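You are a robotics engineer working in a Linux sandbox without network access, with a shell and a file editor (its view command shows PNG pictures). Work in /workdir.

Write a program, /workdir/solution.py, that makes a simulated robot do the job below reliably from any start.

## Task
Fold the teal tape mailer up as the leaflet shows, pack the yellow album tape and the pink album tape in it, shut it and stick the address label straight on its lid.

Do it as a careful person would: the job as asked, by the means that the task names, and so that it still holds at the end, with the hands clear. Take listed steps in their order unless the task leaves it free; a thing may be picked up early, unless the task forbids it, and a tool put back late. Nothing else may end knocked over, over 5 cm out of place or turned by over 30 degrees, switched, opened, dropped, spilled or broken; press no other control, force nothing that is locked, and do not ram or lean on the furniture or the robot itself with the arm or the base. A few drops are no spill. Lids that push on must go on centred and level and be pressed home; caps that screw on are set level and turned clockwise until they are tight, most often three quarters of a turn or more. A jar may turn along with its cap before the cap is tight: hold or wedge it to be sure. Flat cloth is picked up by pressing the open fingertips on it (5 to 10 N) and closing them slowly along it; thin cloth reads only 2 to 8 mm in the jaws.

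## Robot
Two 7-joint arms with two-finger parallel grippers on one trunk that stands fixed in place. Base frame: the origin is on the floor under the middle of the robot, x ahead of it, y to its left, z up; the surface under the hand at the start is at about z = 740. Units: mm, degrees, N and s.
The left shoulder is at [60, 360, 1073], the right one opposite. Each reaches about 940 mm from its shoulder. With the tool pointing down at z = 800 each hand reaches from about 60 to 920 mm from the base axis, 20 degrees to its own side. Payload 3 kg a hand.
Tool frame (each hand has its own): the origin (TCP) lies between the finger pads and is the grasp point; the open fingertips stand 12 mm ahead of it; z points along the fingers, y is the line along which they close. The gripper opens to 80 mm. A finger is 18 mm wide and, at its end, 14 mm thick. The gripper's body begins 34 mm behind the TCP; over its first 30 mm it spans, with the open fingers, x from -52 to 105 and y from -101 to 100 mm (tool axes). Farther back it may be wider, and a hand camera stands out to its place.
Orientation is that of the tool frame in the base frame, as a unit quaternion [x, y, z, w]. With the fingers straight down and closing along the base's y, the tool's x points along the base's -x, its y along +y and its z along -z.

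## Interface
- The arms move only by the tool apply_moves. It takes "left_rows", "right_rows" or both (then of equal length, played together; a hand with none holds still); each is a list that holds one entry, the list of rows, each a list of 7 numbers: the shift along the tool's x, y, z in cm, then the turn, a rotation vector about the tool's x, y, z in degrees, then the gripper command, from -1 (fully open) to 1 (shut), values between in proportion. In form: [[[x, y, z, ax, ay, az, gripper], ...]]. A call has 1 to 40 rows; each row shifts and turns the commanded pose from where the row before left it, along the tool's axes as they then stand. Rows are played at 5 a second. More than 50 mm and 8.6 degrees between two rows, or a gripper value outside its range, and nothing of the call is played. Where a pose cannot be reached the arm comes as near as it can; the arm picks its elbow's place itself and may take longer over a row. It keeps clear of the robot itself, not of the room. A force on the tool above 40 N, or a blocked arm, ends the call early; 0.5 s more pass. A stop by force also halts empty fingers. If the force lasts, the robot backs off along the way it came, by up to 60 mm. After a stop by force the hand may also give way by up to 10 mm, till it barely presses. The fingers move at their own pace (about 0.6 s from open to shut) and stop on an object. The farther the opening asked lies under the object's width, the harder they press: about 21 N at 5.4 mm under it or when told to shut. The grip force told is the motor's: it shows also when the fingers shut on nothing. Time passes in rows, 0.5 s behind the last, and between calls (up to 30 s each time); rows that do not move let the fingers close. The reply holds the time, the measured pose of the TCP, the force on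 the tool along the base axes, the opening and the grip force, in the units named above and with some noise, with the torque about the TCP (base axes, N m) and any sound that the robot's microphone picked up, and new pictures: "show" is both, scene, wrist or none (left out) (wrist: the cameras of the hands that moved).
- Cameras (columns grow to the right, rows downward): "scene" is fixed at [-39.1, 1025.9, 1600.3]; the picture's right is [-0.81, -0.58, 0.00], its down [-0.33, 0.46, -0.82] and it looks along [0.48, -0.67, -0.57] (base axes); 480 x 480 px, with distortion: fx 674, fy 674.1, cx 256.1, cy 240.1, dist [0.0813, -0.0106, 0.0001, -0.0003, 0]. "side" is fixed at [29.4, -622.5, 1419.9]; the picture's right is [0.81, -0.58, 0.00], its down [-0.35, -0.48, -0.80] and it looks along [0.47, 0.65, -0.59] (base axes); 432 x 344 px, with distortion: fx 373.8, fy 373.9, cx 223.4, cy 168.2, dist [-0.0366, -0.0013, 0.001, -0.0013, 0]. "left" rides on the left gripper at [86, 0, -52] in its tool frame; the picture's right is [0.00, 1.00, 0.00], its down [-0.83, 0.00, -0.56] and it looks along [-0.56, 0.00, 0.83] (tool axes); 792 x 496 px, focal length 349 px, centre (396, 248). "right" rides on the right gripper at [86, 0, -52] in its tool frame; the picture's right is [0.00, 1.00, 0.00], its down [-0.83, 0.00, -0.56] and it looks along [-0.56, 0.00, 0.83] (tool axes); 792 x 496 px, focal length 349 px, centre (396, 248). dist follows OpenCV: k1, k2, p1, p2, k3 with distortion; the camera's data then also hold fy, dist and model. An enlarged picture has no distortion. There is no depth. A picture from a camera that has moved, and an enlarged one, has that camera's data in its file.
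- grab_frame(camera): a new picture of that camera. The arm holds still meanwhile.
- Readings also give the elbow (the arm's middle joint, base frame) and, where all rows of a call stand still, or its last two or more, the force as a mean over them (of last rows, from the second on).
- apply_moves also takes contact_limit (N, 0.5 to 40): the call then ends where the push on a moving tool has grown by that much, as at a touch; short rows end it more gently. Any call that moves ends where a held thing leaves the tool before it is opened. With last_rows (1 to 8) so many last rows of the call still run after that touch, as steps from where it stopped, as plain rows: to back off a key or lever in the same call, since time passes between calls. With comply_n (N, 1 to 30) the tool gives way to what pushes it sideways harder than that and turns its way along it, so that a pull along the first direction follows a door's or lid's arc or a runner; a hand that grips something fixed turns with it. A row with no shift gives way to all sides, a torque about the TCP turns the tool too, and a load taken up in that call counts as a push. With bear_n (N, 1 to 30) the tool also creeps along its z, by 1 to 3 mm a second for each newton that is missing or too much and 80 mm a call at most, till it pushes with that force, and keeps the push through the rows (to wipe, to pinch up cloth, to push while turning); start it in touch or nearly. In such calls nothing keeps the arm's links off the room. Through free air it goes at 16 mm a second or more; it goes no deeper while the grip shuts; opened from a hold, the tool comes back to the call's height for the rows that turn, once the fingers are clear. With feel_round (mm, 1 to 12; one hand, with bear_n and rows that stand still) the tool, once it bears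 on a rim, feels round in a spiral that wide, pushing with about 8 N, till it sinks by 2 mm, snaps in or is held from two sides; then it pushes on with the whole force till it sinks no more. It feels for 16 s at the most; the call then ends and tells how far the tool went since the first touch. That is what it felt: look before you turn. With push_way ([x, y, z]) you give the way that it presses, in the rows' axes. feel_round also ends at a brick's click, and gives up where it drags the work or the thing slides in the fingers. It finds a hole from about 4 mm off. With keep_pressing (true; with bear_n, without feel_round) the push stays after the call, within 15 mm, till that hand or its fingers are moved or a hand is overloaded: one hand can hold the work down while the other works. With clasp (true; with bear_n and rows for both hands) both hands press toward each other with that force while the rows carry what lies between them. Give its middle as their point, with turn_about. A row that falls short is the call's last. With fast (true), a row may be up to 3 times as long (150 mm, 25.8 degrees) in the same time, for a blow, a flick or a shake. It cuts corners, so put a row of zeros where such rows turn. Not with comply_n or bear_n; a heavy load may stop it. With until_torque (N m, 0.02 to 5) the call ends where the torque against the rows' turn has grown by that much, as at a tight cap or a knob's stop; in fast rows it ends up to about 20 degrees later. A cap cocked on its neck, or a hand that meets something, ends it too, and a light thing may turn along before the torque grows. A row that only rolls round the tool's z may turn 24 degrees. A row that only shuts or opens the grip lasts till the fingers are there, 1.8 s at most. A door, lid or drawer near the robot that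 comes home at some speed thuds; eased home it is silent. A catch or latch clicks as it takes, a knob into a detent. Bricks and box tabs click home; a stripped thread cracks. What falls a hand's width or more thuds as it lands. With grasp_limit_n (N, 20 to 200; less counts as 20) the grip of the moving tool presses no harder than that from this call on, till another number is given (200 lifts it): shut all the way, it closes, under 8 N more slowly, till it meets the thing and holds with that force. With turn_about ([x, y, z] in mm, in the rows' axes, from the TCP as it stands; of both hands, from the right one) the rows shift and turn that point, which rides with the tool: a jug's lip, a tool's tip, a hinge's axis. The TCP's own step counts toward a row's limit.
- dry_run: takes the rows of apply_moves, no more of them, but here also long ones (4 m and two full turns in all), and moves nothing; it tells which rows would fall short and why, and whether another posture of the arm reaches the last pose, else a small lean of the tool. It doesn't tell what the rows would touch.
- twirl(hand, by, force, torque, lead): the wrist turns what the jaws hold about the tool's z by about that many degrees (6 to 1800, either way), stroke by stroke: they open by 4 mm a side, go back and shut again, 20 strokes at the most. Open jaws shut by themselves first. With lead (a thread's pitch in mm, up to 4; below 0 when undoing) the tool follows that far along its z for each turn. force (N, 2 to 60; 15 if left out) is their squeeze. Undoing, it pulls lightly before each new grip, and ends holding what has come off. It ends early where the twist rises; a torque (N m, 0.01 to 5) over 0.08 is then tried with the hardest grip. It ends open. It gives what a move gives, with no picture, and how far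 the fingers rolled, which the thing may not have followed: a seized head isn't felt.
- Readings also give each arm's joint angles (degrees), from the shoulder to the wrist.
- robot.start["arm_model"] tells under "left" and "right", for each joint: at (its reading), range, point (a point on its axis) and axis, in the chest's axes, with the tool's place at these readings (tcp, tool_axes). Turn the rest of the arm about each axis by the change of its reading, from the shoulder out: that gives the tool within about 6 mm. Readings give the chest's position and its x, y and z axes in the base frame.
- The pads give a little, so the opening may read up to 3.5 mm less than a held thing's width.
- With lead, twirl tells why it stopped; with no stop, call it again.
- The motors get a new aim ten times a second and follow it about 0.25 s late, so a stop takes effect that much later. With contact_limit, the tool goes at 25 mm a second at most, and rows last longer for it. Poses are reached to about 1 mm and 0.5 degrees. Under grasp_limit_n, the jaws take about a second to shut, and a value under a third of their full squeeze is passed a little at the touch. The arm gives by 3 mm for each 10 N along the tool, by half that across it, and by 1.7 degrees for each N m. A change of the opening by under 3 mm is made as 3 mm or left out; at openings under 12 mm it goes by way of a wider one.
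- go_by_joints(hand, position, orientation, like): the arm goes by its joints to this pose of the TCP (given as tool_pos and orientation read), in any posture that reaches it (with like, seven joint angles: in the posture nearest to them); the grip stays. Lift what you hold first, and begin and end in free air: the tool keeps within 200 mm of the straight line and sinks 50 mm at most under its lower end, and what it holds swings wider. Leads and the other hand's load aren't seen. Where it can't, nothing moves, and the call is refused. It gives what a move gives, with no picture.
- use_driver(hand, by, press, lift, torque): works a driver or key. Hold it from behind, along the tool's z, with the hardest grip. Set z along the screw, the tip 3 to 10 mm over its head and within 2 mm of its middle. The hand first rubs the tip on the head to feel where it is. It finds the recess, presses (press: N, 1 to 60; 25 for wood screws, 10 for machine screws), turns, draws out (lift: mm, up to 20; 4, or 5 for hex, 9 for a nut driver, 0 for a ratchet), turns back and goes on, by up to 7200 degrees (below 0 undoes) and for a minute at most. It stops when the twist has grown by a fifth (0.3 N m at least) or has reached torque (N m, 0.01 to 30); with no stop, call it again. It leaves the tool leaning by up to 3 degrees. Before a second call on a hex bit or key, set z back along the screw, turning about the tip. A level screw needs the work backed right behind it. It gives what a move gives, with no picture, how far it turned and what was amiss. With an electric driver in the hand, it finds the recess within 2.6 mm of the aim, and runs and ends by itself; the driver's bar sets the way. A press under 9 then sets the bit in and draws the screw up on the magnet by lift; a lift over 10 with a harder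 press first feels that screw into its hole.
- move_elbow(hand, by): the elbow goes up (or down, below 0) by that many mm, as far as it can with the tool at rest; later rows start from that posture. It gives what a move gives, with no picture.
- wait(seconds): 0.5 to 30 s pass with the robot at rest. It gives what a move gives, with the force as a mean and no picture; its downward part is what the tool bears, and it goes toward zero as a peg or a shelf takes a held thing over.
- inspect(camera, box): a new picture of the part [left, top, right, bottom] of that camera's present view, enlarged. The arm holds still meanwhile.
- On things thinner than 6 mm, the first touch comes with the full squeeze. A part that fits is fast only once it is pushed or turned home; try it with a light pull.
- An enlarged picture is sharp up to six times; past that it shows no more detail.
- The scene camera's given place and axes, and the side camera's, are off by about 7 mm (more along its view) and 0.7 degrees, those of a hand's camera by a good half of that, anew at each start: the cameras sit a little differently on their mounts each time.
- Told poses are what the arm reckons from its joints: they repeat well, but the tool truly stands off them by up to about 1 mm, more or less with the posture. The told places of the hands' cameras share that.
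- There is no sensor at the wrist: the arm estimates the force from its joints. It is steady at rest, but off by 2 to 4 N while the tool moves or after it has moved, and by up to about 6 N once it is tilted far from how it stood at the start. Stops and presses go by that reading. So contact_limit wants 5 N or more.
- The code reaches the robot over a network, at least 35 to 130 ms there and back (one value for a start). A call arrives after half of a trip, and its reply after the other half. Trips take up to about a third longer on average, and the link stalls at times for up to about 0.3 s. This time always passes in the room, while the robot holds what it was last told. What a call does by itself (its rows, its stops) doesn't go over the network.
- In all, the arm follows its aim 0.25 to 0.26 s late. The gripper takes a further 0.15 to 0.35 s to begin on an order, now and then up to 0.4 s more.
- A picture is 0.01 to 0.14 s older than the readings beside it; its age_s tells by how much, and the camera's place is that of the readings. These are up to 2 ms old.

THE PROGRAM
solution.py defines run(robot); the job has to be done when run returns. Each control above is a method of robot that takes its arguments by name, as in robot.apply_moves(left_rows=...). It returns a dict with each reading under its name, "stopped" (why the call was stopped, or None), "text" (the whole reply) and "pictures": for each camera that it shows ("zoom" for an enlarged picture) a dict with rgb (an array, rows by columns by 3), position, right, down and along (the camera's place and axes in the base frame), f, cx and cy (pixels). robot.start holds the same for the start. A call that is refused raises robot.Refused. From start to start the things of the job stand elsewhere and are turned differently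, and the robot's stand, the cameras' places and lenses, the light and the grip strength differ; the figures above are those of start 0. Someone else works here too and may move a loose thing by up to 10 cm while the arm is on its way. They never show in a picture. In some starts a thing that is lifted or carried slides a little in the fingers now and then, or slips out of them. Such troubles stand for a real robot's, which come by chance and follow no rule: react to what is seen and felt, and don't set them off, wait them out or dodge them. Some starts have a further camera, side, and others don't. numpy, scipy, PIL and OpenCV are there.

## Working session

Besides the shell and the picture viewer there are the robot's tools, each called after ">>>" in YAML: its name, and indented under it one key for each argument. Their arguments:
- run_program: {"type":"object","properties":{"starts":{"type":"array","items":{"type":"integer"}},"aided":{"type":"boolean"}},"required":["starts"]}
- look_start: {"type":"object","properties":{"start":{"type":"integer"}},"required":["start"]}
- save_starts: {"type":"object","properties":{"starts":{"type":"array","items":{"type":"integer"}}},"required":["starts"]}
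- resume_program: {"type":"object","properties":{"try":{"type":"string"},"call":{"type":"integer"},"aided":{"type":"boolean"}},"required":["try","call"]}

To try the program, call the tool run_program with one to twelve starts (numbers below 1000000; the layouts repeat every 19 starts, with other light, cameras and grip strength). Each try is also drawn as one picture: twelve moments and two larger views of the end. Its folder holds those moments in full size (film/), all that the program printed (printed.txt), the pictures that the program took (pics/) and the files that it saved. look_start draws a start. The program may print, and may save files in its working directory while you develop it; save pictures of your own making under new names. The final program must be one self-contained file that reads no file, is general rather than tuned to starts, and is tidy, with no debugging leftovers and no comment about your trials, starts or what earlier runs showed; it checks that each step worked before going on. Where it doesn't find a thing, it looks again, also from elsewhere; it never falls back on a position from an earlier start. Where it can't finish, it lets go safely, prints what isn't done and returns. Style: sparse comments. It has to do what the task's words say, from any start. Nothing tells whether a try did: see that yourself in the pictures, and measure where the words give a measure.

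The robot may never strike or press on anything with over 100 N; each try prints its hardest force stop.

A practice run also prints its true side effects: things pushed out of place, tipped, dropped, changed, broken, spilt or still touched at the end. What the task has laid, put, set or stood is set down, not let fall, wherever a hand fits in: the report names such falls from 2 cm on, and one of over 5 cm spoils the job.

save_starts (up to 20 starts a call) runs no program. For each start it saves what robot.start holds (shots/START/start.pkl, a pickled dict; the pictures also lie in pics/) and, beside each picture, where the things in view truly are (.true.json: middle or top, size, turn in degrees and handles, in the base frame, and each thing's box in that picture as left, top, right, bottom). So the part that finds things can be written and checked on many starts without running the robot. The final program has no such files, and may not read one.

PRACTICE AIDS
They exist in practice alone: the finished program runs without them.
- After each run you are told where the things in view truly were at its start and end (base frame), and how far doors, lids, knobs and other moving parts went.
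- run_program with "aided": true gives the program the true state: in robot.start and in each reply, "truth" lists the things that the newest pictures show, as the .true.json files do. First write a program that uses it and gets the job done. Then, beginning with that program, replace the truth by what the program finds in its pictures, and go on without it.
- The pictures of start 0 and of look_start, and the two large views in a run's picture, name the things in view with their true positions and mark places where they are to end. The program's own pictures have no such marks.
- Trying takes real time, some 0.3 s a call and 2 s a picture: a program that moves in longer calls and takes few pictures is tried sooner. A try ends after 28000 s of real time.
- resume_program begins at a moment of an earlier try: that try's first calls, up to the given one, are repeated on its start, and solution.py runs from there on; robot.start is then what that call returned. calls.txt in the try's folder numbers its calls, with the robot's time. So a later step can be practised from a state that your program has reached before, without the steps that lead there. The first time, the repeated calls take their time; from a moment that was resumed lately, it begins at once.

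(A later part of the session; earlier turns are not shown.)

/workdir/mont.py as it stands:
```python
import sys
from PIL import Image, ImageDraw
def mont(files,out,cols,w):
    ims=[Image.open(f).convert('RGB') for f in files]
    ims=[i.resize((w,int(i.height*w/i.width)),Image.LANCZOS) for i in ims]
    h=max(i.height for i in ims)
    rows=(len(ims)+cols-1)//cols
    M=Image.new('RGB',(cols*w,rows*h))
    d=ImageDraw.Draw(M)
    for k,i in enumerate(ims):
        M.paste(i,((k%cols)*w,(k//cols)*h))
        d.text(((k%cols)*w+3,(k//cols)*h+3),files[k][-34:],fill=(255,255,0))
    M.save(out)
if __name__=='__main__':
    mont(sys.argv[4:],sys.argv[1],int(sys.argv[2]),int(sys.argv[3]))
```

```bash
cd /workdir; cat > lib0.py <<'E'
import numpy as np, pickle
from PIL import Image
from scipy.spatial.transform import Rotation as R
DOWN=np.diag([-1.,1,-1])
def A(*v): return np.array(v,float)
def camrot(along, down):
    a=np.array(along,float);a/=np.linalg.norm(a)
    d=np.array(down,float);d-=a*(a@d);d/=np.linalg.norm(d)
    r=np.cross(d,a)
    C=np.array([r,d,a]).T
    Ct=np.array([[0,1,0],[-0.8272,0,-0.5619],[-0.5619,0,0.8272]]).T
    return C@Ct.T
def campose(eye,target,down):
    M=camrot(np.array(target,float)-eye,down)
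    return np.array(eye,float)-M@np.array([86,0,-52.]),M
def rot(axis,deg):
    a=np.array(axis,float); return R.from_rotvec(a/np.linalg.norm(a)*np.radians(deg)).as_matrix()
class Bot:
    def __init__(s,robot):
        s.r=robot; s.last=robot.start; s.g={h:1-robot.start[h+'_width']/40 for h in('left','right')}
        s.g={h:float(np.clip(v,-1,1)) for h,v in s.g.items()}
    def pose(s,h):
        return np.array(s.last[h+'_tool_pos'],float),R.from_quat(s.last[h+'_orientation']).as_matrix()
    def rows(s,h,way,step,ang):
        p,M=s.pose(h); g=s.g[h]; out=[]
        for w in way:
            q=p if w[0] is None else np.array(w[0],float); N=M if len(w)<2 or w[1] is None else w[1]
            if len(w)>2 and w[2] is not None: g=w[2]
            rv=R.from_matrix(M.T@N).as_rotvec()
            n=max(1,int(np.ceil(max(np.linalg.norm(q-p)/step,np.degrees(np.linalg.norm(rv))/ang))))
            d=(q-p)/n; dR=R.from_rotvec(rv/n).as_matrix()
            for i in range(n):
                out.append([*(M.T@d/10),*np.degrees(rv/n),g]); M=M@dR
            p=q
        s.g[h]=g
        return [[float(v) for v in r] for r in out]
    def go(s,left=None,right=None,step=45,ang=8,**k):
        rr={h:s.rows(h,w,step,ang) for h,w in(('left',left),('right',right)) if w}
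        n=max(len(r) for r in rr.values())
        for h,r in rr.items(): r+=[[0]*6+[s.g[h]]]*(n-len(r))
        for i in range(0,n,40):
            s.last=s.r.apply_moves(**{h+'_rows':[r[i:i+40]] for h,r in rr.items()},**k)
            if s.last['stopped']: print('STOP',s.last['stopped']); break
        return s.last
    def goj(s,hand,p,M,**k):
        s.last=s.r.go_by_joints(hand=hand,position=[float(v) for v in p],orientation=R.from_matrix(M).as_quat().tolist(),**k)
        return s.last
E
cat lib0.py > solution.py; cat >> solution.py <<'E'
def run(robot):
    b=Bot(robot)
    p,M=campose([640,45,1060],[640,45,740],[1,0,0]); r=b.go(left=[(p,M)]); print(p,r['text'])
    r=robot.grab_frame(camera='left')
    for bb in [[160,20,400,170],[390,20,630,170],[160,160,400,310],[390,160,630,310],[260,290,530,460]]:
        robot.inspect(camera='left',box=bb)
    D=DOWN
    b.go(left=[([480,100,1000],D)])
    p,M=campose([480,-120,1050],[480,100,1010],[0,0,1])
    try:
        r=b.go(right=[([440,-250,1050],rot([0,0,1],90)@D),(p,M)]); print(p,r['text'])
        robot.grab_frame(camera='right')
        robot.inspect(camera='right',box=[300,190,492,310])
        b.go(left=[(None,rot([0,0,1],90)@D)])
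        robot.grab_frame(camera='right')
        robot.inspect(camera='right',box=[300,190,492,310])
        r=robot.apply_moves(left_rows=[[[0,0,0,0,0,0,1]]*5]); print(r['text'])
        robot.grab_frame(camera='right')
        robot.inspect(camera='right',box=[330,207,462,290])
        robot.grab_frame(camera='left')
    except robot.Refused as e: print(e)
E
python3 mont.py v/a.png 2 792 runs/003_start0/pics/00[3-6]*.png
```

```text
(no output)
```

>>> run_program:
  starts: [0]
  aided: true

```text
start 0: the program ran to its end; ended at 15 s after 18 calls; force stops 0; side effects: none; picture: runs/004_start0/film.png
truly, at the start (base frame, mm): teal tape mailer middle [568.0, 45.0, 741.0], turned -91.0 degrees; yellow album tape middle [468.0, -349.0, 783.0], turned -136.0 degrees; teal tape mailer inside top [572.0, 45.0, 743.0], turned -91.0 degrees; pink album tape middle [516.0, -400.0, 783.0], turned -136.0 degrees; address label middle [470.0, 382.0, 815.0], turned -85.0 degrees; teal tape mailer left wall top middle [572.0, 198.0, 741.0], turned to 0.0 degrees (shut 90.0, open 0.0); teal tape mailer left outer wall middle [571.0, 164.0, 741.0], turned to -0.0 degrees (shut 90.0, open 0.0); teal tape mailer left inner wall middle [573.0, 231.0, 741.0], turned to 0.0 degrees (shut 90.0, open 0.0); teal tape mailer left back ear middle [657.0, 153.0, 741.0], turned to 0.0 degrees (shut 90.0, open 0.0); teal tape mailer left front ear middle [485.0, 156.0, 741.0], turned to -0.0 degrees (shut 90.0, open 0.0); tape holder middle [492.0, -375.0, 751.0], turned -136.0 degrees; teal tape mailer left lid wing middle [744.0, 140.0, 741.0], turned to 0.0 degrees (shut 90.0, open 0.0); mailer leaflet middle [766.0, 390.0, 873.0], turned -88.0 degrees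; teal tape mailer back wall middle [656.0, 43.0, 741.0], turned to -0.0 degrees (shut 90.0, open 0.0); label feeder middle [508.0, 385.0, 777.0], turned -85.0 degrees; teal tape mailer front wall middle [482.0, 47.0, 741.0], turned to 0.0 degrees (shut 90.0, open 0.0)
truly, at the end (base frame, mm): teal tape mailer middle [568.0, 45.0, 741.0], turned -91.0 degrees; yellow album tape middle [468.0, -349.0, 783.0], turned -136.0 degrees; teal tape mailer inside top [572.0, 45.0, 743.0], turned -91.0 degrees; pink album tape middle [516.0, -400.0, 783.0], turned -136.0 degrees; address label middle [470.0, 382.0, 815.0], turned -85.0 degrees; teal tape mailer front wall middle [482.0, 47.0, 741.0], turned to 0.0 degrees (shut 90.0, open 0.0); teal tape mailer left front ear middle [485.0, 156.0, 741.0], turned to -0.0 degrees (shut 90.0, open 0.0); teal tape mailer left outer wall middle [571.0, 164.0, 741.0], turned to -0.0 degrees (shut 90.0, open 0.0); teal tape mailer left wall top middle [572.0, 198.0, 741.0], turned to 0.0 degrees (shut 90.0, open 0.0); teal tape mailer left inner wall middle [573.0, 231.0, 741.0], turned to 0.0 degrees (shut 90.0, open 0.0); teal tape mailer right front ear middle [480.0, -63.0, 741.0], turned to -0.0 degrees (shut 90.0, open 0.0); teal tape mailer left back ear middle [657.0, 153.0, 741.0], turned to 0.0 degrees (shut 90.0, open 0.0); teal tape mailer back wall middle [656.0, 43.0, 741.0], turned to -0.0 degrees (shut 90.0, open 0.0); teal tape mailer right outer wall middle [566.0, -74.0, 741.0], turned to -0.0 degrees (shut 90.0, open 0.0); teal tape mailer right wall top middle [565.0, -108.0, 741.0], turned to 0.0 degrees (shut 90.0, open 0.0); teal tape mailer right back ear middle [652.0, -67.0, 741.0], turned to 0.0 degrees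 (shut 90.0, open 0.0)
truly, parts that move: teal tape mailer left wall top turns from 90 (shut) to 0 (open) degrees: 0 at the start, 0 to 0 on the way, 0 at the end; teal tape mailer left outer wall turns from 90 (shut) to 0 (open) degrees: -0 at the start, -0 to -0 on the way, -0 at the end; teal tape mailer left inner wall turns from 90 (shut) to 0 (open) degrees: 0 at the start, 0 to 0 on the way, 0 at the end; teal tape mailer left back ear turns from 90 (shut) to 0 (open) degrees: 0 at the start, 0 to 0 on the way, 0 at the end; teal tape mailer left front ear turns from 90 (shut) to 0 (open) degrees: -0 at the start, -0 to -0 on the way, -0 at the end; teal tape mailer left lid wing turns from 90 (shut) to 0 (open) degrees: 0 at the start, 0 to 0 on the way, 0 at the end; teal tape mailer back wall turns from 90 (shut) to 0 (open) degrees: -0 at the start, -0 to -0 on the way, -0 at the end; teal tape mailer front wall turns from 90 (shut) to 0 (open) degrees: 0 at the start, 0 to 0 on the way, 0 at the end
t_tool_pos: [675.3, 54.7, 973.2]
left_orientation: [-0.001, 0.962, 0.0, -0.275]
left_force: [-1.4, -0.2, 1.0]
left_moment: [-0.02, -0.02, -0.04]
left_width: 79.9
left_grip_force: 0.0
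left_joint angles: [19.2, 64.6, 9.8, 29.6, 4.9, 115.1, 26.8]
left_elbow: [357.8, 241.1, 1135.0]
left hand out of reach, approached as far as the arm can: row 5 (row 5: the arm is stretched; short by 13.0 mm and 2.0 degrees)
right_tool_pos: [440.9, -266.8, 1053.8]
right_orientation: [-0.001, 1.0, 0.0, 0.0]
right_force: [0.7, -0.2, -0.7]
right_moment: [0.01, 0.11, 0.02]
right_width: 79.9
right_grip_force: 0.0
right_joint angles: [7.4, -26.4, 6.0, 148.0, 3.1, 58.3, 11.1]
right_elbow: [-8.1, -359.9, 1392.8]
left joints allow a turn about the tool's z of: [240.0, -90.0]
chest position: [0.1, -0.0, 1073.0]
chest axes: [[1.0, 0.0, -0.0001], [0.0, 1.0, -0.0001], [0.0001, 0.0001, 1.0]]
[ 480.         -22.6365378 1074.9052178] clock: 8.8
left_tool_pos: [480.0, 100.7, 1000.4]
left_orientation: [0.003, 1.0, -0.002, -0.001]
left_force: [-1.4, 0.5, 0.1]
left_moment: [-0.13, -0.01, 0.03]
left_width: 79.9
left_grip_force: 0.1
left_joint angles: [16.7, -4.2, 14.8, 134.6, 1.7, 49.4, 30.1]
left_elbow: [108.0, 324.2, 1394.0]
right_tool_pos: [480.1, -22.4, 1075.9]
right_orientation: [0.654, -0.652, -0.272, -0.271]
right_force: [0.9, 0.3, -1.1]
right_moment: [0.2, 0.03, -0.22]
right_width: 79.9
right_grip_force: 0.0
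right_joint angles: [46.9, -9.0, -15.1, 135.8, 58.2, 42.5, -99.9]
right_elbow: [96.1, -353.0, 1397.9]
right joints allow a turn about the tool's z of: [220.0, -110.0]
chest position: [-0.1, -0.3, 1073.0]
chest axes: [[1.0, 0.0, 0.0], [0.0, 1.0, 0.0002], [0.0, -0.0002, 1.0]]
clock: 14.6
left_tool_pos: [479.5, 100.2, 1000.2]
left_orientation: [0.709, -0.705, -0.001, -0.002]
left_force: [0.9, -0.5, 1.5]
left_mean force: [0.97, -0.3, 1.48]
left_moment: [0.03, 0.24, 0.0]
left_width: 0.0
left_grip_force: 16.6
left_joint angles: [-10.8, -5.5, 42.3, 134.5, 4.6, 49.6, 118.8]
left_elbow: [100.1, 311.0, 1393.0]
right_tool_pos: [480.2, -22.7, 1075.7]
right_orientation: [0.653, -0.652, -0.273, -0.272]
right_force: [1.0, 0.9, -1.7]
right_mean force: [1.04, 0.85, -1.62]
right_moment: [0.23, 0.11, -0.2]
right_width: 79.9
right_grip_force: 0.0
right_joint angles: [46.9, -9.1, -15.1, 135.8, 58.4, 42.5, -100.0]
right_elbow: [95.0, -353.9, 1398.0]
left joints allow a turn about the tool's z of: [330.0, 0.0]
chest position: [0.0, -0.1, 1073.0]
chest axes: [[1.0, 0.0, 0.0], [0.0, 1.0, 0.0], [0.0, 0.0, 1.0]]
```

```bash
cd /workdir; ls runs/004*/pics | grep png; python3 -c "
from PIL import Image
Image.open('v/a.png').rotate(180).save('v/a.png')"
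```

```text
000_left.png
000_right.png
000_scene.png
000_side.png
002_left.png
003_zoom.png
004_zoom.png
005_zoom.png
006_zoom.png
007_zoom.png
011_right.png
012_zoom.png
014_right.png
015_zoom.png
018_right.png
019_zoom.png
020_left.png
```

View /workdir/v/a.png

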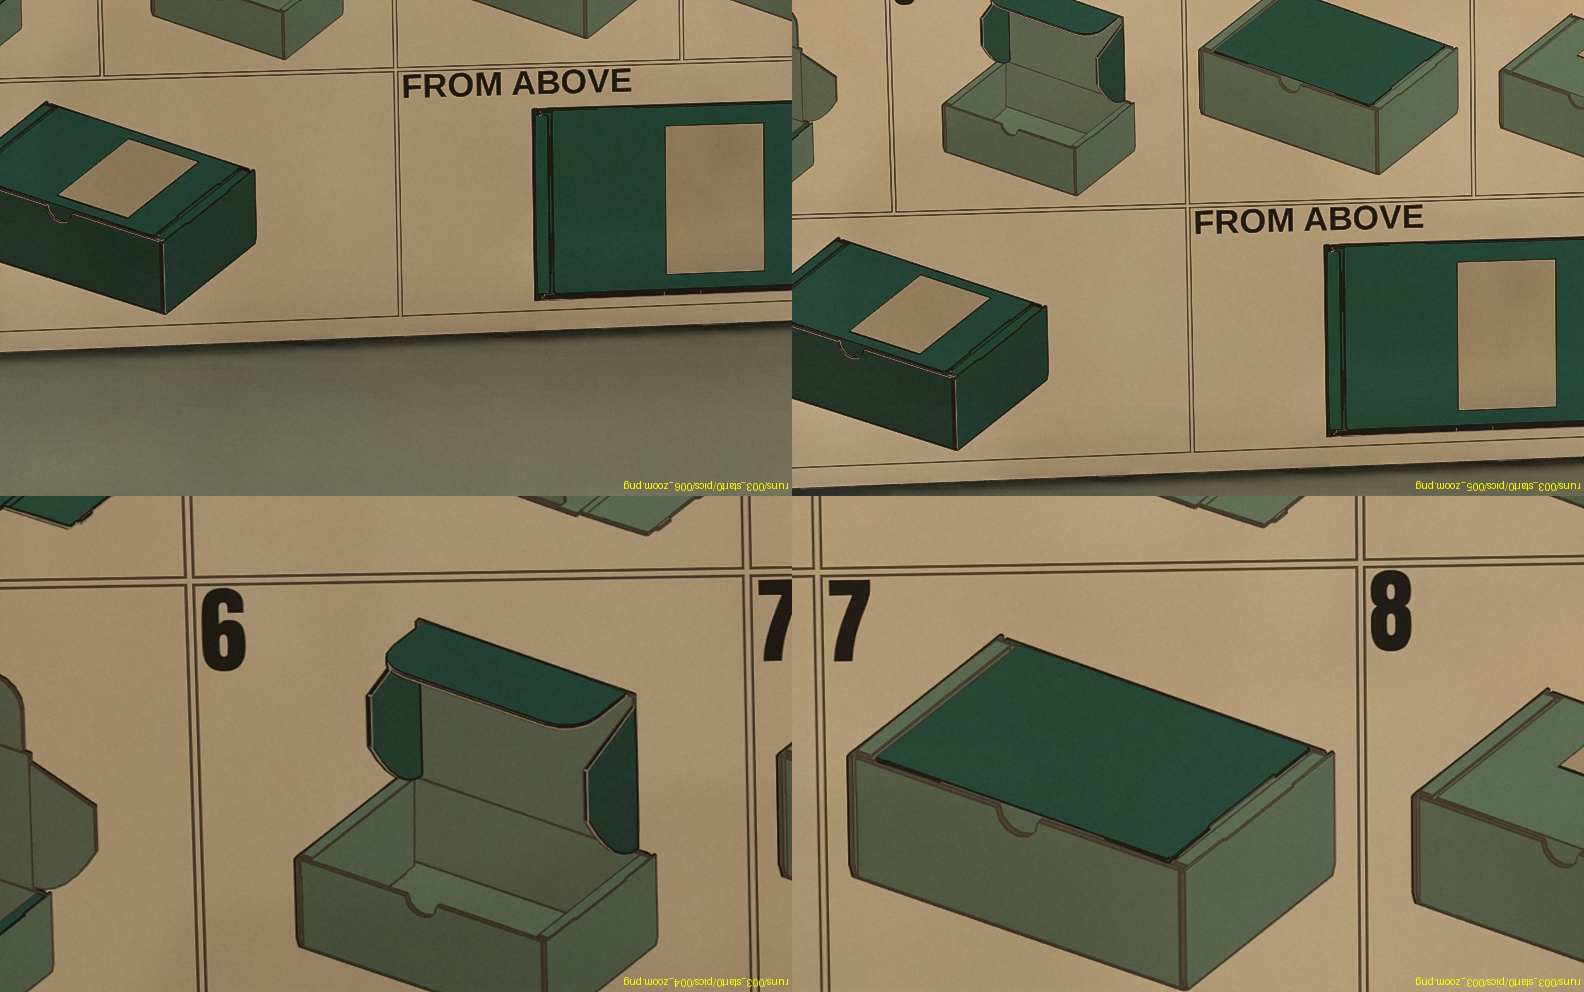

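```bash
cd /workdir; P=runs/004_start0/pics; python3 mont.py v/a.png 2 792 $P/00[2-7]*.png; python3 mont.py v/b.png 2 792 $P/01[24589]*.png $P/020*.png
```

```text
(no output)
```

View /workdir/v/a.png

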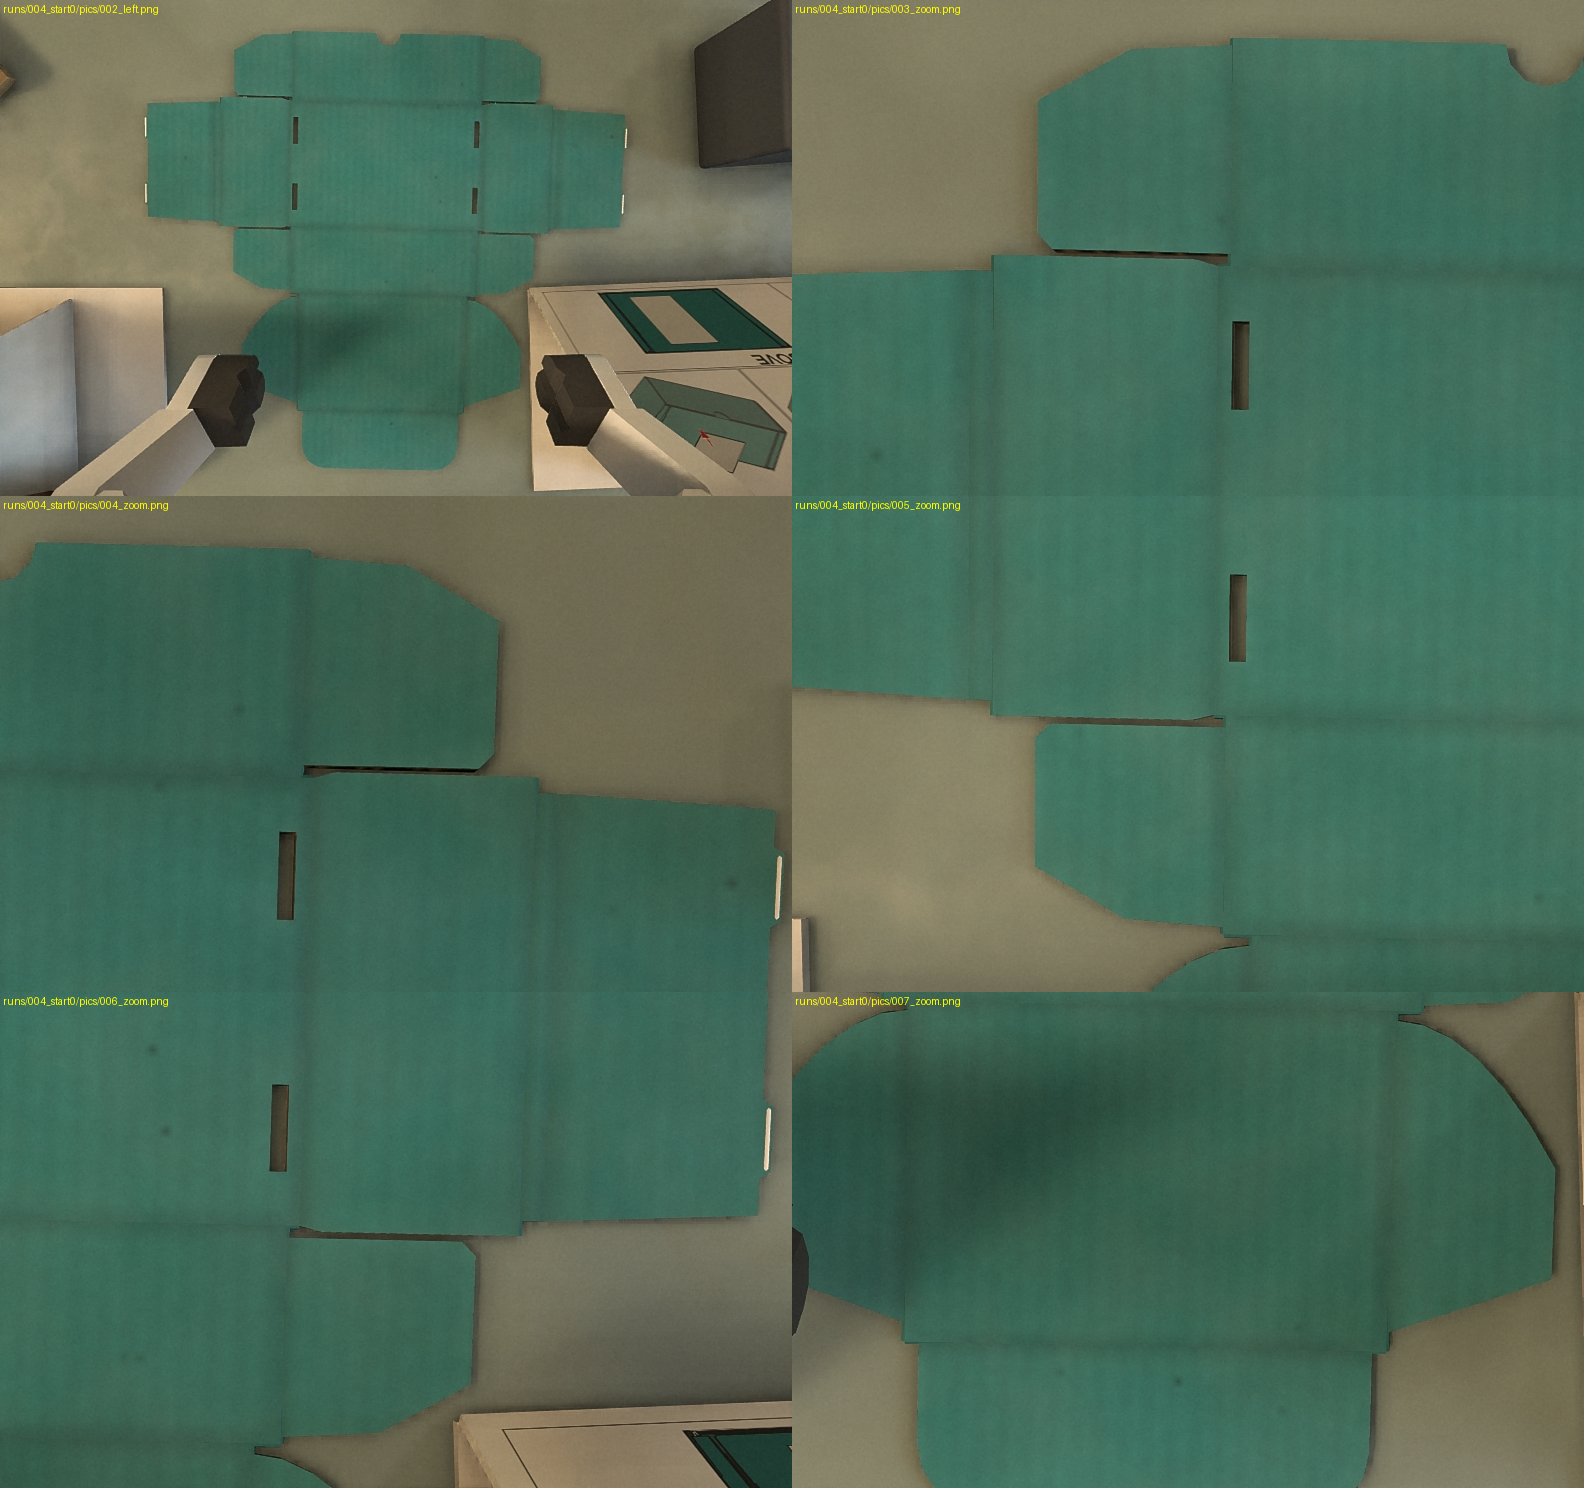

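View /workdir/v/b.png

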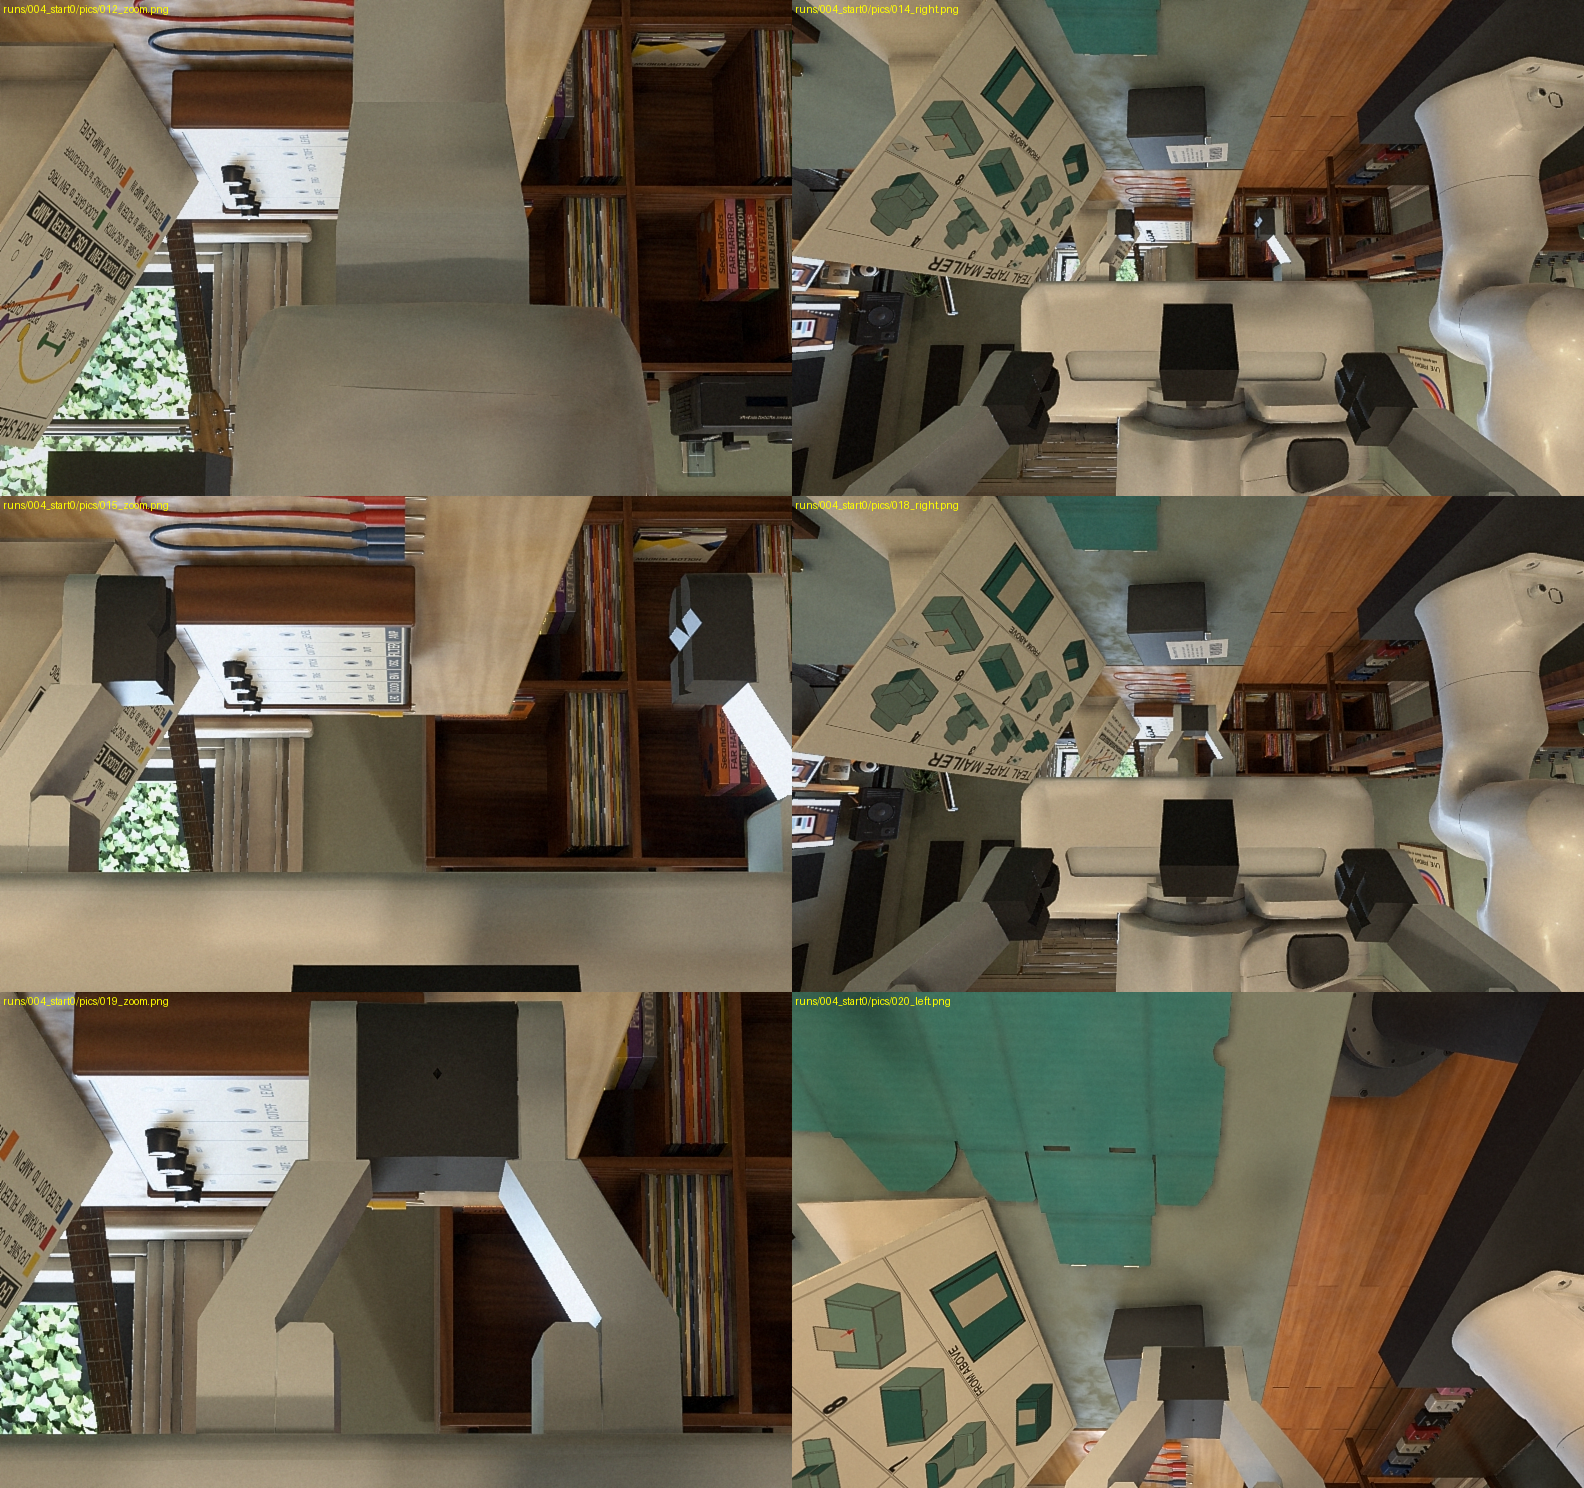

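```bash
cd /workdir; pip list 2>/dev/null | head -40; cat > util.py <<'E'
import json,numpy as np,cv2
from PIL import Image
def load(f):
    c=json.load(open(f.replace('.png','.json')))
    c={k:(np.array(v,float) if isinstance(v,list) else v) for k,v in c.items()}
    c['rgb']=np.array(Image.open(f).convert('RGB'));return c
def proj(c,P):
    d=np.asarray(P,float)-c['position'];z=d@c['along']
    x=d@c['right']/z;y=d@c['down']/z
    if 'dist' in c:
        k1,k2,p1,p2,k3=c['dist'];r2=x*x+y*y;s=1+k1*r2+k2*r2**2+k3*r2**3
        x,y=x*s+2*p1*x*y+p2*(r2+2*x*x),y*s+p1*(r2+2*y*y)+2*p2*x*y
    return np.stack([c['cx']+c['f']*x,c['cy']+c.get('fy',c['f'])*y],-1)
def ray(c,u,v): return c['along']+c['right']*(u-c['cx'])/c['f']+c['down']*(v-c['cy'])/c['f']
def back(c,u,v,z):
    d=ray(c,u,v);return c['position']+d*(z-c['position'][2])/d[2]
E
python3 - <<'E'
from util import *
import glob
# estimate box pose from truth
a=np.radians(-1.2);U=np.array([np.cos(a),np.sin(a),0]);V=np.array([-np.sin(a),np.cos(a),0]);O=np.array([568.3,45,742.6])
s=3.5
us=np.arange(-130,295,1/s);vs=np.arange(-230,230,1/s)
P=O+us[:,None,None]*U+vs[None,:,None]*V
out=np.zeros(P.shape,np.uint8)
for f in ['002_left','007_zoom','003_zoom','004_zoom','005_zoom','006_zoom']:
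    c=load(f'runs/004_start0/pics/{f}.png');q=proj(c,P).astype(np.float32)-0.5
    im=cv2.remap(c['rgb'],q[...,0],q[...,1],cv2.INTER_LINEAR)
    ok=(q[...,0]>0)&(q[...,0]<791)&(q[...,1]>0)&(q[...,1]<495)
    out[ok]=im[ok]
out=np.clip(out*1.5,0,255).astype(np.uint8)
for u in range(-120,300,20):
    y=int((u+130)*s);cv2.line(out,(0,y),(out.shape[1],y),(255,255,255) if u==0 else (60,60,160),1);cv2.putText(out,str(u),(2,y-2),0,0.45,(255,255,0))
for v in range(-220,230,20):
    x=int((v+230)*s);cv2.line(out,(x,0),(x,out.shape[0]),(255,255,255) if v==0 else (60,60,160),1);cv2.putText(out,str(v),(x+1,12),0,0.4,(255,255,0))
Image.fromarray(out).save('v/a.png')
c=load('runs/004_start0/pics/020_left.png');print(back(c,1340-792,0,740),back(c,1262-792,1400-992,740))
E
```

```text
[368.97665652   7.58779236 740.        ] [358.24373611 535.08764356 740.        ]
```

View /workdir/v/a.png

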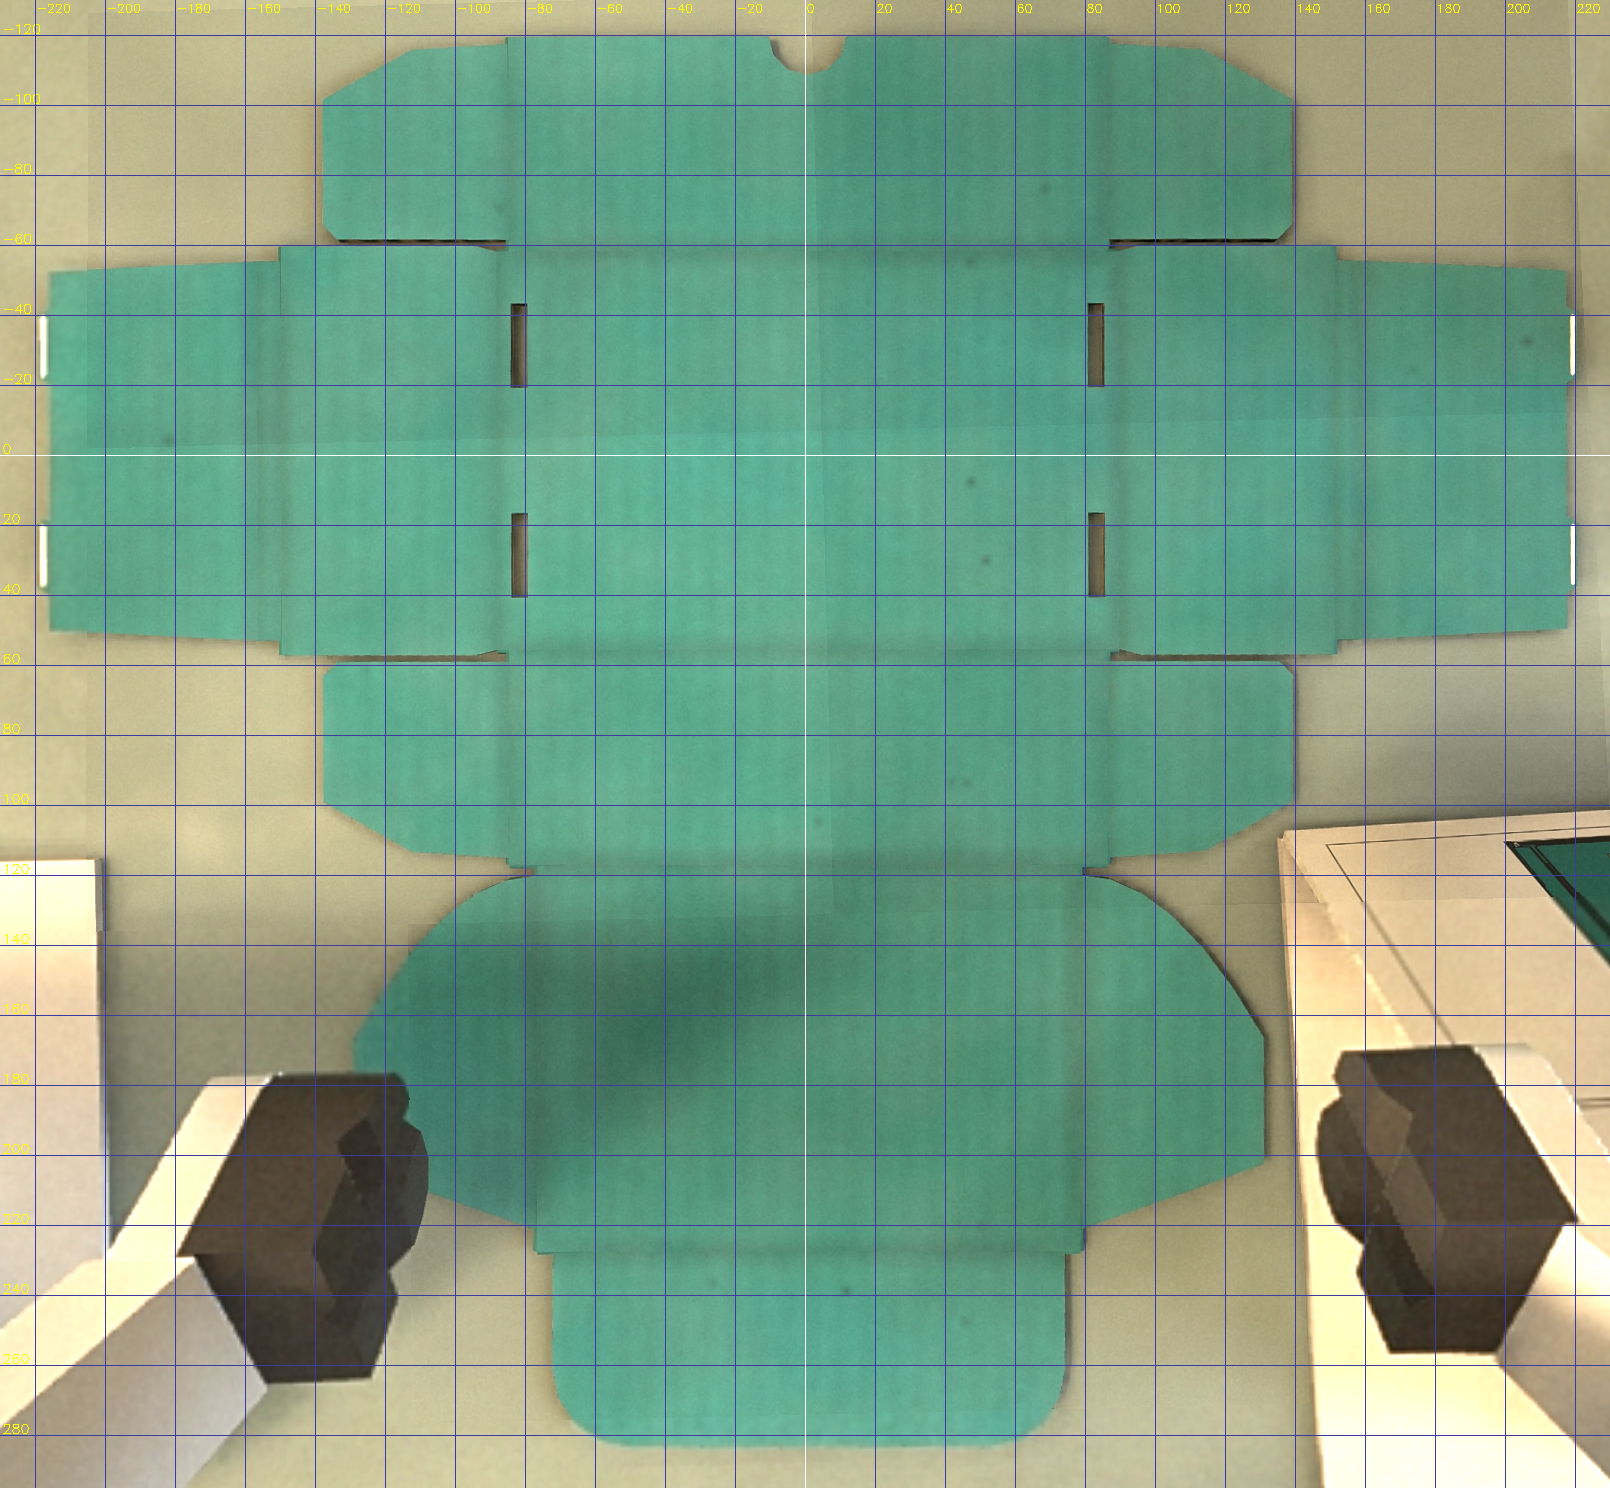

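```bash
cd /workdir; cat >> lib0.py <<'E'
    def tell(s,tag,hands=('left','right')):
        r=s.last
        print(tag,'t=%.1f'%r['clock'],*[f"{h[0].upper()} {np.round(loc(r[h+'_tool_pos']),1).tolist()} F{np.round(r.get(h+'_mean force',r[h+'_force']),1).tolist()} w{r[h+'_width']}" for h in hands],r['stopped'] or '', *[l for l in r['text'].split('\n') if any(k in l for k in('sound','reach','click','short','clear'))])
    def truth(s,cam='scene',box=None):
        r=s.r.grab_frame(camera=cam) if box is None else s.r.inspect(camera=cam,box=box)
        o=[]
        for t in r.get('truth',[]):
            n=t['name'].replace('teal tape mailer','').strip()
            if 'now' in t: o.append(f"{''.join(w[0] for w in n.split()) if ' ' in n else n}={t['now']:.0f}")
            elif n=='': o.append(f"box{t['centre']} {t['yaw']} tilt{t['tilt']}")
        print('   T:',*o); return r
O=A(568.3,45,740); B=rot([0,0,1],-1.2)
def W(u,v,z): return O+B@A(u,v,z)
def loc(p): return B.T@(np.array(p)-O)
def ori(yaw,*turns):
    M=rot([0,0,1],yaw)@DOWN
    for ax,d in turns: M=rot(ax,d)@M
    return B@M
X,Y,Z=A(1,0,0),A(0,1,0),A(0,0,1)
E
cat lib0.py > solution.py; cat >> solution.py <<'E'
def run(robot):
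    b=Bot(robot)
    ML=ori(-90); MR=ori(90,(Y,-4))
    b.go(left=[(W(0,125,200),ML,1)],right=[(W(-100,-100,200),MR,-1)]); b.tell('up')
    print(b.last['text']); print('truth' in b.last, len(b.last.get('truth',[])))
    b.go(left=[(W(0,125,22),ML,1)],right=[(W(-85,-50,25),MR,-1)]); b.tell('near')
    b.last=robot.apply_moves(left_rows=[[[0,0,0,0,0,0,1]]*6],bear_n=12,keep_pressing=True); b.tell('press'); print(b.last['text'])
    b.go(right=[(W(-85,-50,12.5),MR,-1)],step=5); b.tell('r1')
    b.go(right=[(W(-85,-50,11),MR,-1)],step=5); b.tell('r2')
    b.last=robot.wait(seconds=0.5); b.tell('wait')
    b.last=robot.apply_moves(right_rows=[[[0,0,0,0,0,0,-1]]*3]); b.tell('zero')
    b.go(right=[(b.pose('right')[0]+[0,0,0.3],MR,-1)],step=5); b.tell('r3')
    b.truth()
    b.truth('right')
E
```

```text
(no output)
```

>>> run_program:
  starts: [0]
  aided: true

```text
start 0: the program ran to its end; ended at 11 s after 10 calls; force stops 0; side effects: tape mailer left side is still touched; picture: runs/005_start0/film.png
truly, at the start (base frame, mm): teal tape mailer middle [568.0, 45.0, 741.0], turned -91.0 degrees; yellow album tape middle [468.0, -349.0, 783.0], turned -136.0 degrees; teal tape mailer inside top [572.0, 45.0, 743.0], turned -91.0 degrees; pink album tape middle [516.0, -400.0, 783.0], turned -136.0 degrees; address label middle [470.0, 382.0, 815.0], turned -85.0 degrees; teal tape mailer left wall top middle [572.0, 198.0, 741.0], turned to 0.0 degrees (shut 90.0, open 0.0); teal tape mailer left outer wall middle [571.0, 164.0, 741.0], turned to -0.0 degrees (shut 90.0, open 0.0); teal tape mailer left inner wall middle [573.0, 231.0, 741.0], turned to 0.0 degrees (shut 90.0, open 0.0); teal tape mailer left back ear middle [657.0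, 153.0, 741.0], turned to 0.0 degrees (shut 90.0, open 0.0); teal tape mailer left front ear middle [485.0, 156.0, 741.0], turned to -0.0 degrees (shut 90.0, open 0.0); tape holder middle [492.0, -375.0, 751.0], turned -136.0 degrees; teal tape mailer left lid wing middle [744.0, 140.0, 741.0], turned to 0.0 degrees (shut 90.0, open 0.0); mailer leaflet middle [766.0, 390.0, 873.0], turned -88.0 degrees; teal tape mailer back wall middle [656.0, 43.0, 741.0], turned to -0.0 degrees (shut 90.0, open 0.0); label feeder middle [508.0, 385.0, 777.0], turned -85.0 degrees; teal tape mailer front wall middle [482.0, 47.0, 741.0], turned to 0.0 degrees (shut 90.0, open 0.0)
truly, at the end (base frame, mm): teal tape mailer middle [569.0, 45.0, 741.0], turned -91.0 degrees; yellow album tape middle [468.0, -349.0, 783.0], turned -136.0 degrees; teal tape mailer inside top [573.0, 45.0, 743.0], turned -91.0 degrees; pink album tape middle [516.0, -400.0, 783.0], turned -136.0 degrees; address label middle [470.0, 382.0, 815.0], turned -85.0 degrees; teal tape mailer left outer wall middle [571.0, 164.0, 741.0], turned to -0.0 degrees (shut 90.0, open 0.0); teal tape mailer left wall top middle [572.0, 197.0, 741.0], turned to 0.2 degrees (shut 90.0, open 0.0); teal tape mailer front wall middle [482.0, 47.0, 742.0], turned to 0.0 degrees (shut 90.0, open 0.0); teal tape mailer right front ear middle [481.0, -63.0, 742.0], turned to -0.0 degrees (shut 90.0, open 0.0); teal tape mailer left inner wall middle [573.0, 231.0, 742.0], turned to -0.0 degrees (shut 90.0, open 0.0); teal tape mailer left front ear middle [485.0, 156.0, 742.0], turned to 0.0 degrees (shut 90.0, open 0.0); teal tape mailer left back ear middle [657.0, 153.0, 742.0], turned to 0.0 degrees (shut 90.0, open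 0.0); teal tape mailer right outer wall middle [566.0, -74.0, 741.0], turned to -0.0 degrees (shut 90.0, open 0.0); teal tape mailer right wall top middle [565.0, -108.0, 741.0], turned to 0.0 degrees (shut 90.0, open 0.0); teal tape mailer back wall middle [656.0, 43.0, 741.0], turned to -0.0 degrees (shut 90.0, open 0.0); teal tape mailer right inner wall middle [565.0, -141.0, 741.0], turned to 0.0 degrees (shut 90.0, open 0.0)
truly, parts that move: teal tape mailer left wall top turns from 90 (shut) to 0 (open) degrees: 0 at the start, 0 to 0.2 on the way, 0.2 at the end; teal tape mailer left outer wall turns from 90 (shut) to 0 (open) degrees: -0 at the start, -0 to -0 on the way, -0 at the end; teal tape mailer left inner wall turns from 90 (shut) to 0 (open) degrees: 0 at the start, 0 to 0 on the way, -0 at the end; teal tape mailer left back ear turns from 90 (shut) to 0 (open) degrees: 0 at the start, 0 to 0 on the way, 0 at the end; teal tape mailer left front ear turns from 90 (shut) to 0 (open) degrees: -0 at the start, -0 to -0 on the way, 0 at the end; teal tape mailer left lid wing turns from 90 (shut) to 0 (open) degrees: 0 at the start, 0 to 0 on the way, 0 at the end; teal tape mailer back wall turns from 90 (shut) to 0 (open) degrees: -0 at the start, -0 to -0 on the way, -0 at the end; teal tape mailer front wall turns from 90 (shut) to 0 (open) degrees: 0 at the start, 0 to 0 on the way, 0 at the end
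1]
left_width: 0.0
left_grip_force: 16.5
left_joint angles: [8.6, 9.9, 11.8, 127.1, -2.8, 43.2, -69.0]
left_elbow: [189.8, 323.1, 1370.0]
right_tool_pos: [466.4, -52.9, 940.4]
right_orientation: [-0.699, 0.714, -0.024, 0.025]
right_force: [0.7, -1.3, 0.2]
right_moment: [0.05, 0.03, 0.05]
right_width: 79.9
right_grip_force: 0.0
right_joint angles: [24.4, 3.4, 13.1, 136.7, -5.3, 36.9, -47.3]
right_elbow: [143.1, -301.9, 1384.1]
left joints allow a turn about the tool's z of: [140.0, -190.0]
right joints allow a turn about the tool's z of: [160.0, -160.0]
chest position: [-0.1, -0.2, 1073.0]
chest axes: [[1.0, 0.0, 0.0002], [0.0, 1.0, 0.0001], [-0.0002, -0.0001, 1.0]]
True 16
near t=4.6 L [-0.4, 124.7, 21.9] F[-0.4, 0.4, 0.4] w0.0 R [-85.4, -50.5, 25.5] F[-0.7, 0.4, -0.5] w79.9 
press t=6.3 L [0.1, 125.2, 15.1] F[-3.3, 0.7, 9.4] w0.0 R [-85.7, -50.6, 24.8] F[-0.6, 0.4, -0.8] w79.9 
clock: 6.3
left_tool_pos: [571.0, 170.2, 755.1]
left_orientation: [0.714, 0.7, 0.0, 0.001]
left_force: [-4.3, 0.9, 11.4]
left_mean force: [-3.34, 0.72, 9.4]
left_still pressing with: 12
left_moment: [0.11, 0.11, 0.04]
left_width: 0.0
left_grip_force: 16.4
left_joint angles: [11.8, 33.8, 7.3, 125.4, -11.1, 21.3, -62.9]
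left_elbow: [296.2, 300.1, 1290.0]
right_tool_pos: [481.6, -3.8, 764.8]
right_orientation: [-0.699, 0.714, -0.024, 0.024]
right_force: [-0.6, 0.4, -0.8]
right_mean force: [-0.63, 0.39, -0.78]
right_moment: [-0.12, -0.01, 0.06]
right_width: 79.9
right_grip_force: 0.1
right_joint angles: [31.6, 32.8, 7.1, 126.0, -19.1, 19.2, -33.4]
right_elbow: [259.1, -225.9, 1293.8]
left joints allow a turn about the tool's z of: [180.0, -130.0]
chest position: [-0.3, -0.1, 1073.0]
chest axes: [[1.0, 0.0, 0.0003], [0.0, 1.0, 0.0], [-0.0003, 0.0, 1.0]]
r1 t=7.6 L [0.1, 125.2, 15.1] F[-4.7, 0.9, 12.1] w0.0 R [-84.7, -50.1, 15.9] F[-0.8, -3.2, 8.9] w79.9 
r2 t=8.3 L [0.1, 125.2, 15.1] F[-4.3, 1.0, 11.5] w0.0 R [-84.7, -50.2, 15.1] F[-2.9, -6.0, 17.2] w79.9 
wait t=9.4 L [0.1, 125.2, 15.1] F[-4.0, 1.2, 12.1] w0.0 R [-84.7, -50.1, 15.0] F[-2.8, -6.0, 17.2] w79.9 
zero t=10.5 L [0.1, 125.1, 15.1] F[-4.0, 1.2, 12.0] w0.0 R [-84.7, -50.1, 15.0] F[-2.9, -5.9, 17.2] w79.9 
r3 t=11.3 L [0.2, 125.1, 15.1] F[-3.4, 1.3, 11.6] w0.0 R [-85.0, -49.9, 16.4] F[-3.1, -6.3, 20.5] w79.9 
   T: box[569.0, 45.0, 741.0] -91.0 tilt0 low=-0 lwt=0 fw=0 rfe=-0 liw=-0 lfe=0 lbe=0 row=-0 rwt=0 bw=-0 riw=0
   T: box[569.0, 45.0, 741.0] -91.0 tilt0 low=-0 lwt=0 fw=0 rfe=-0 liw=-0 lfe=0 lbe=0 row=-0 rwt=0 bw=-0 riw=0
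```

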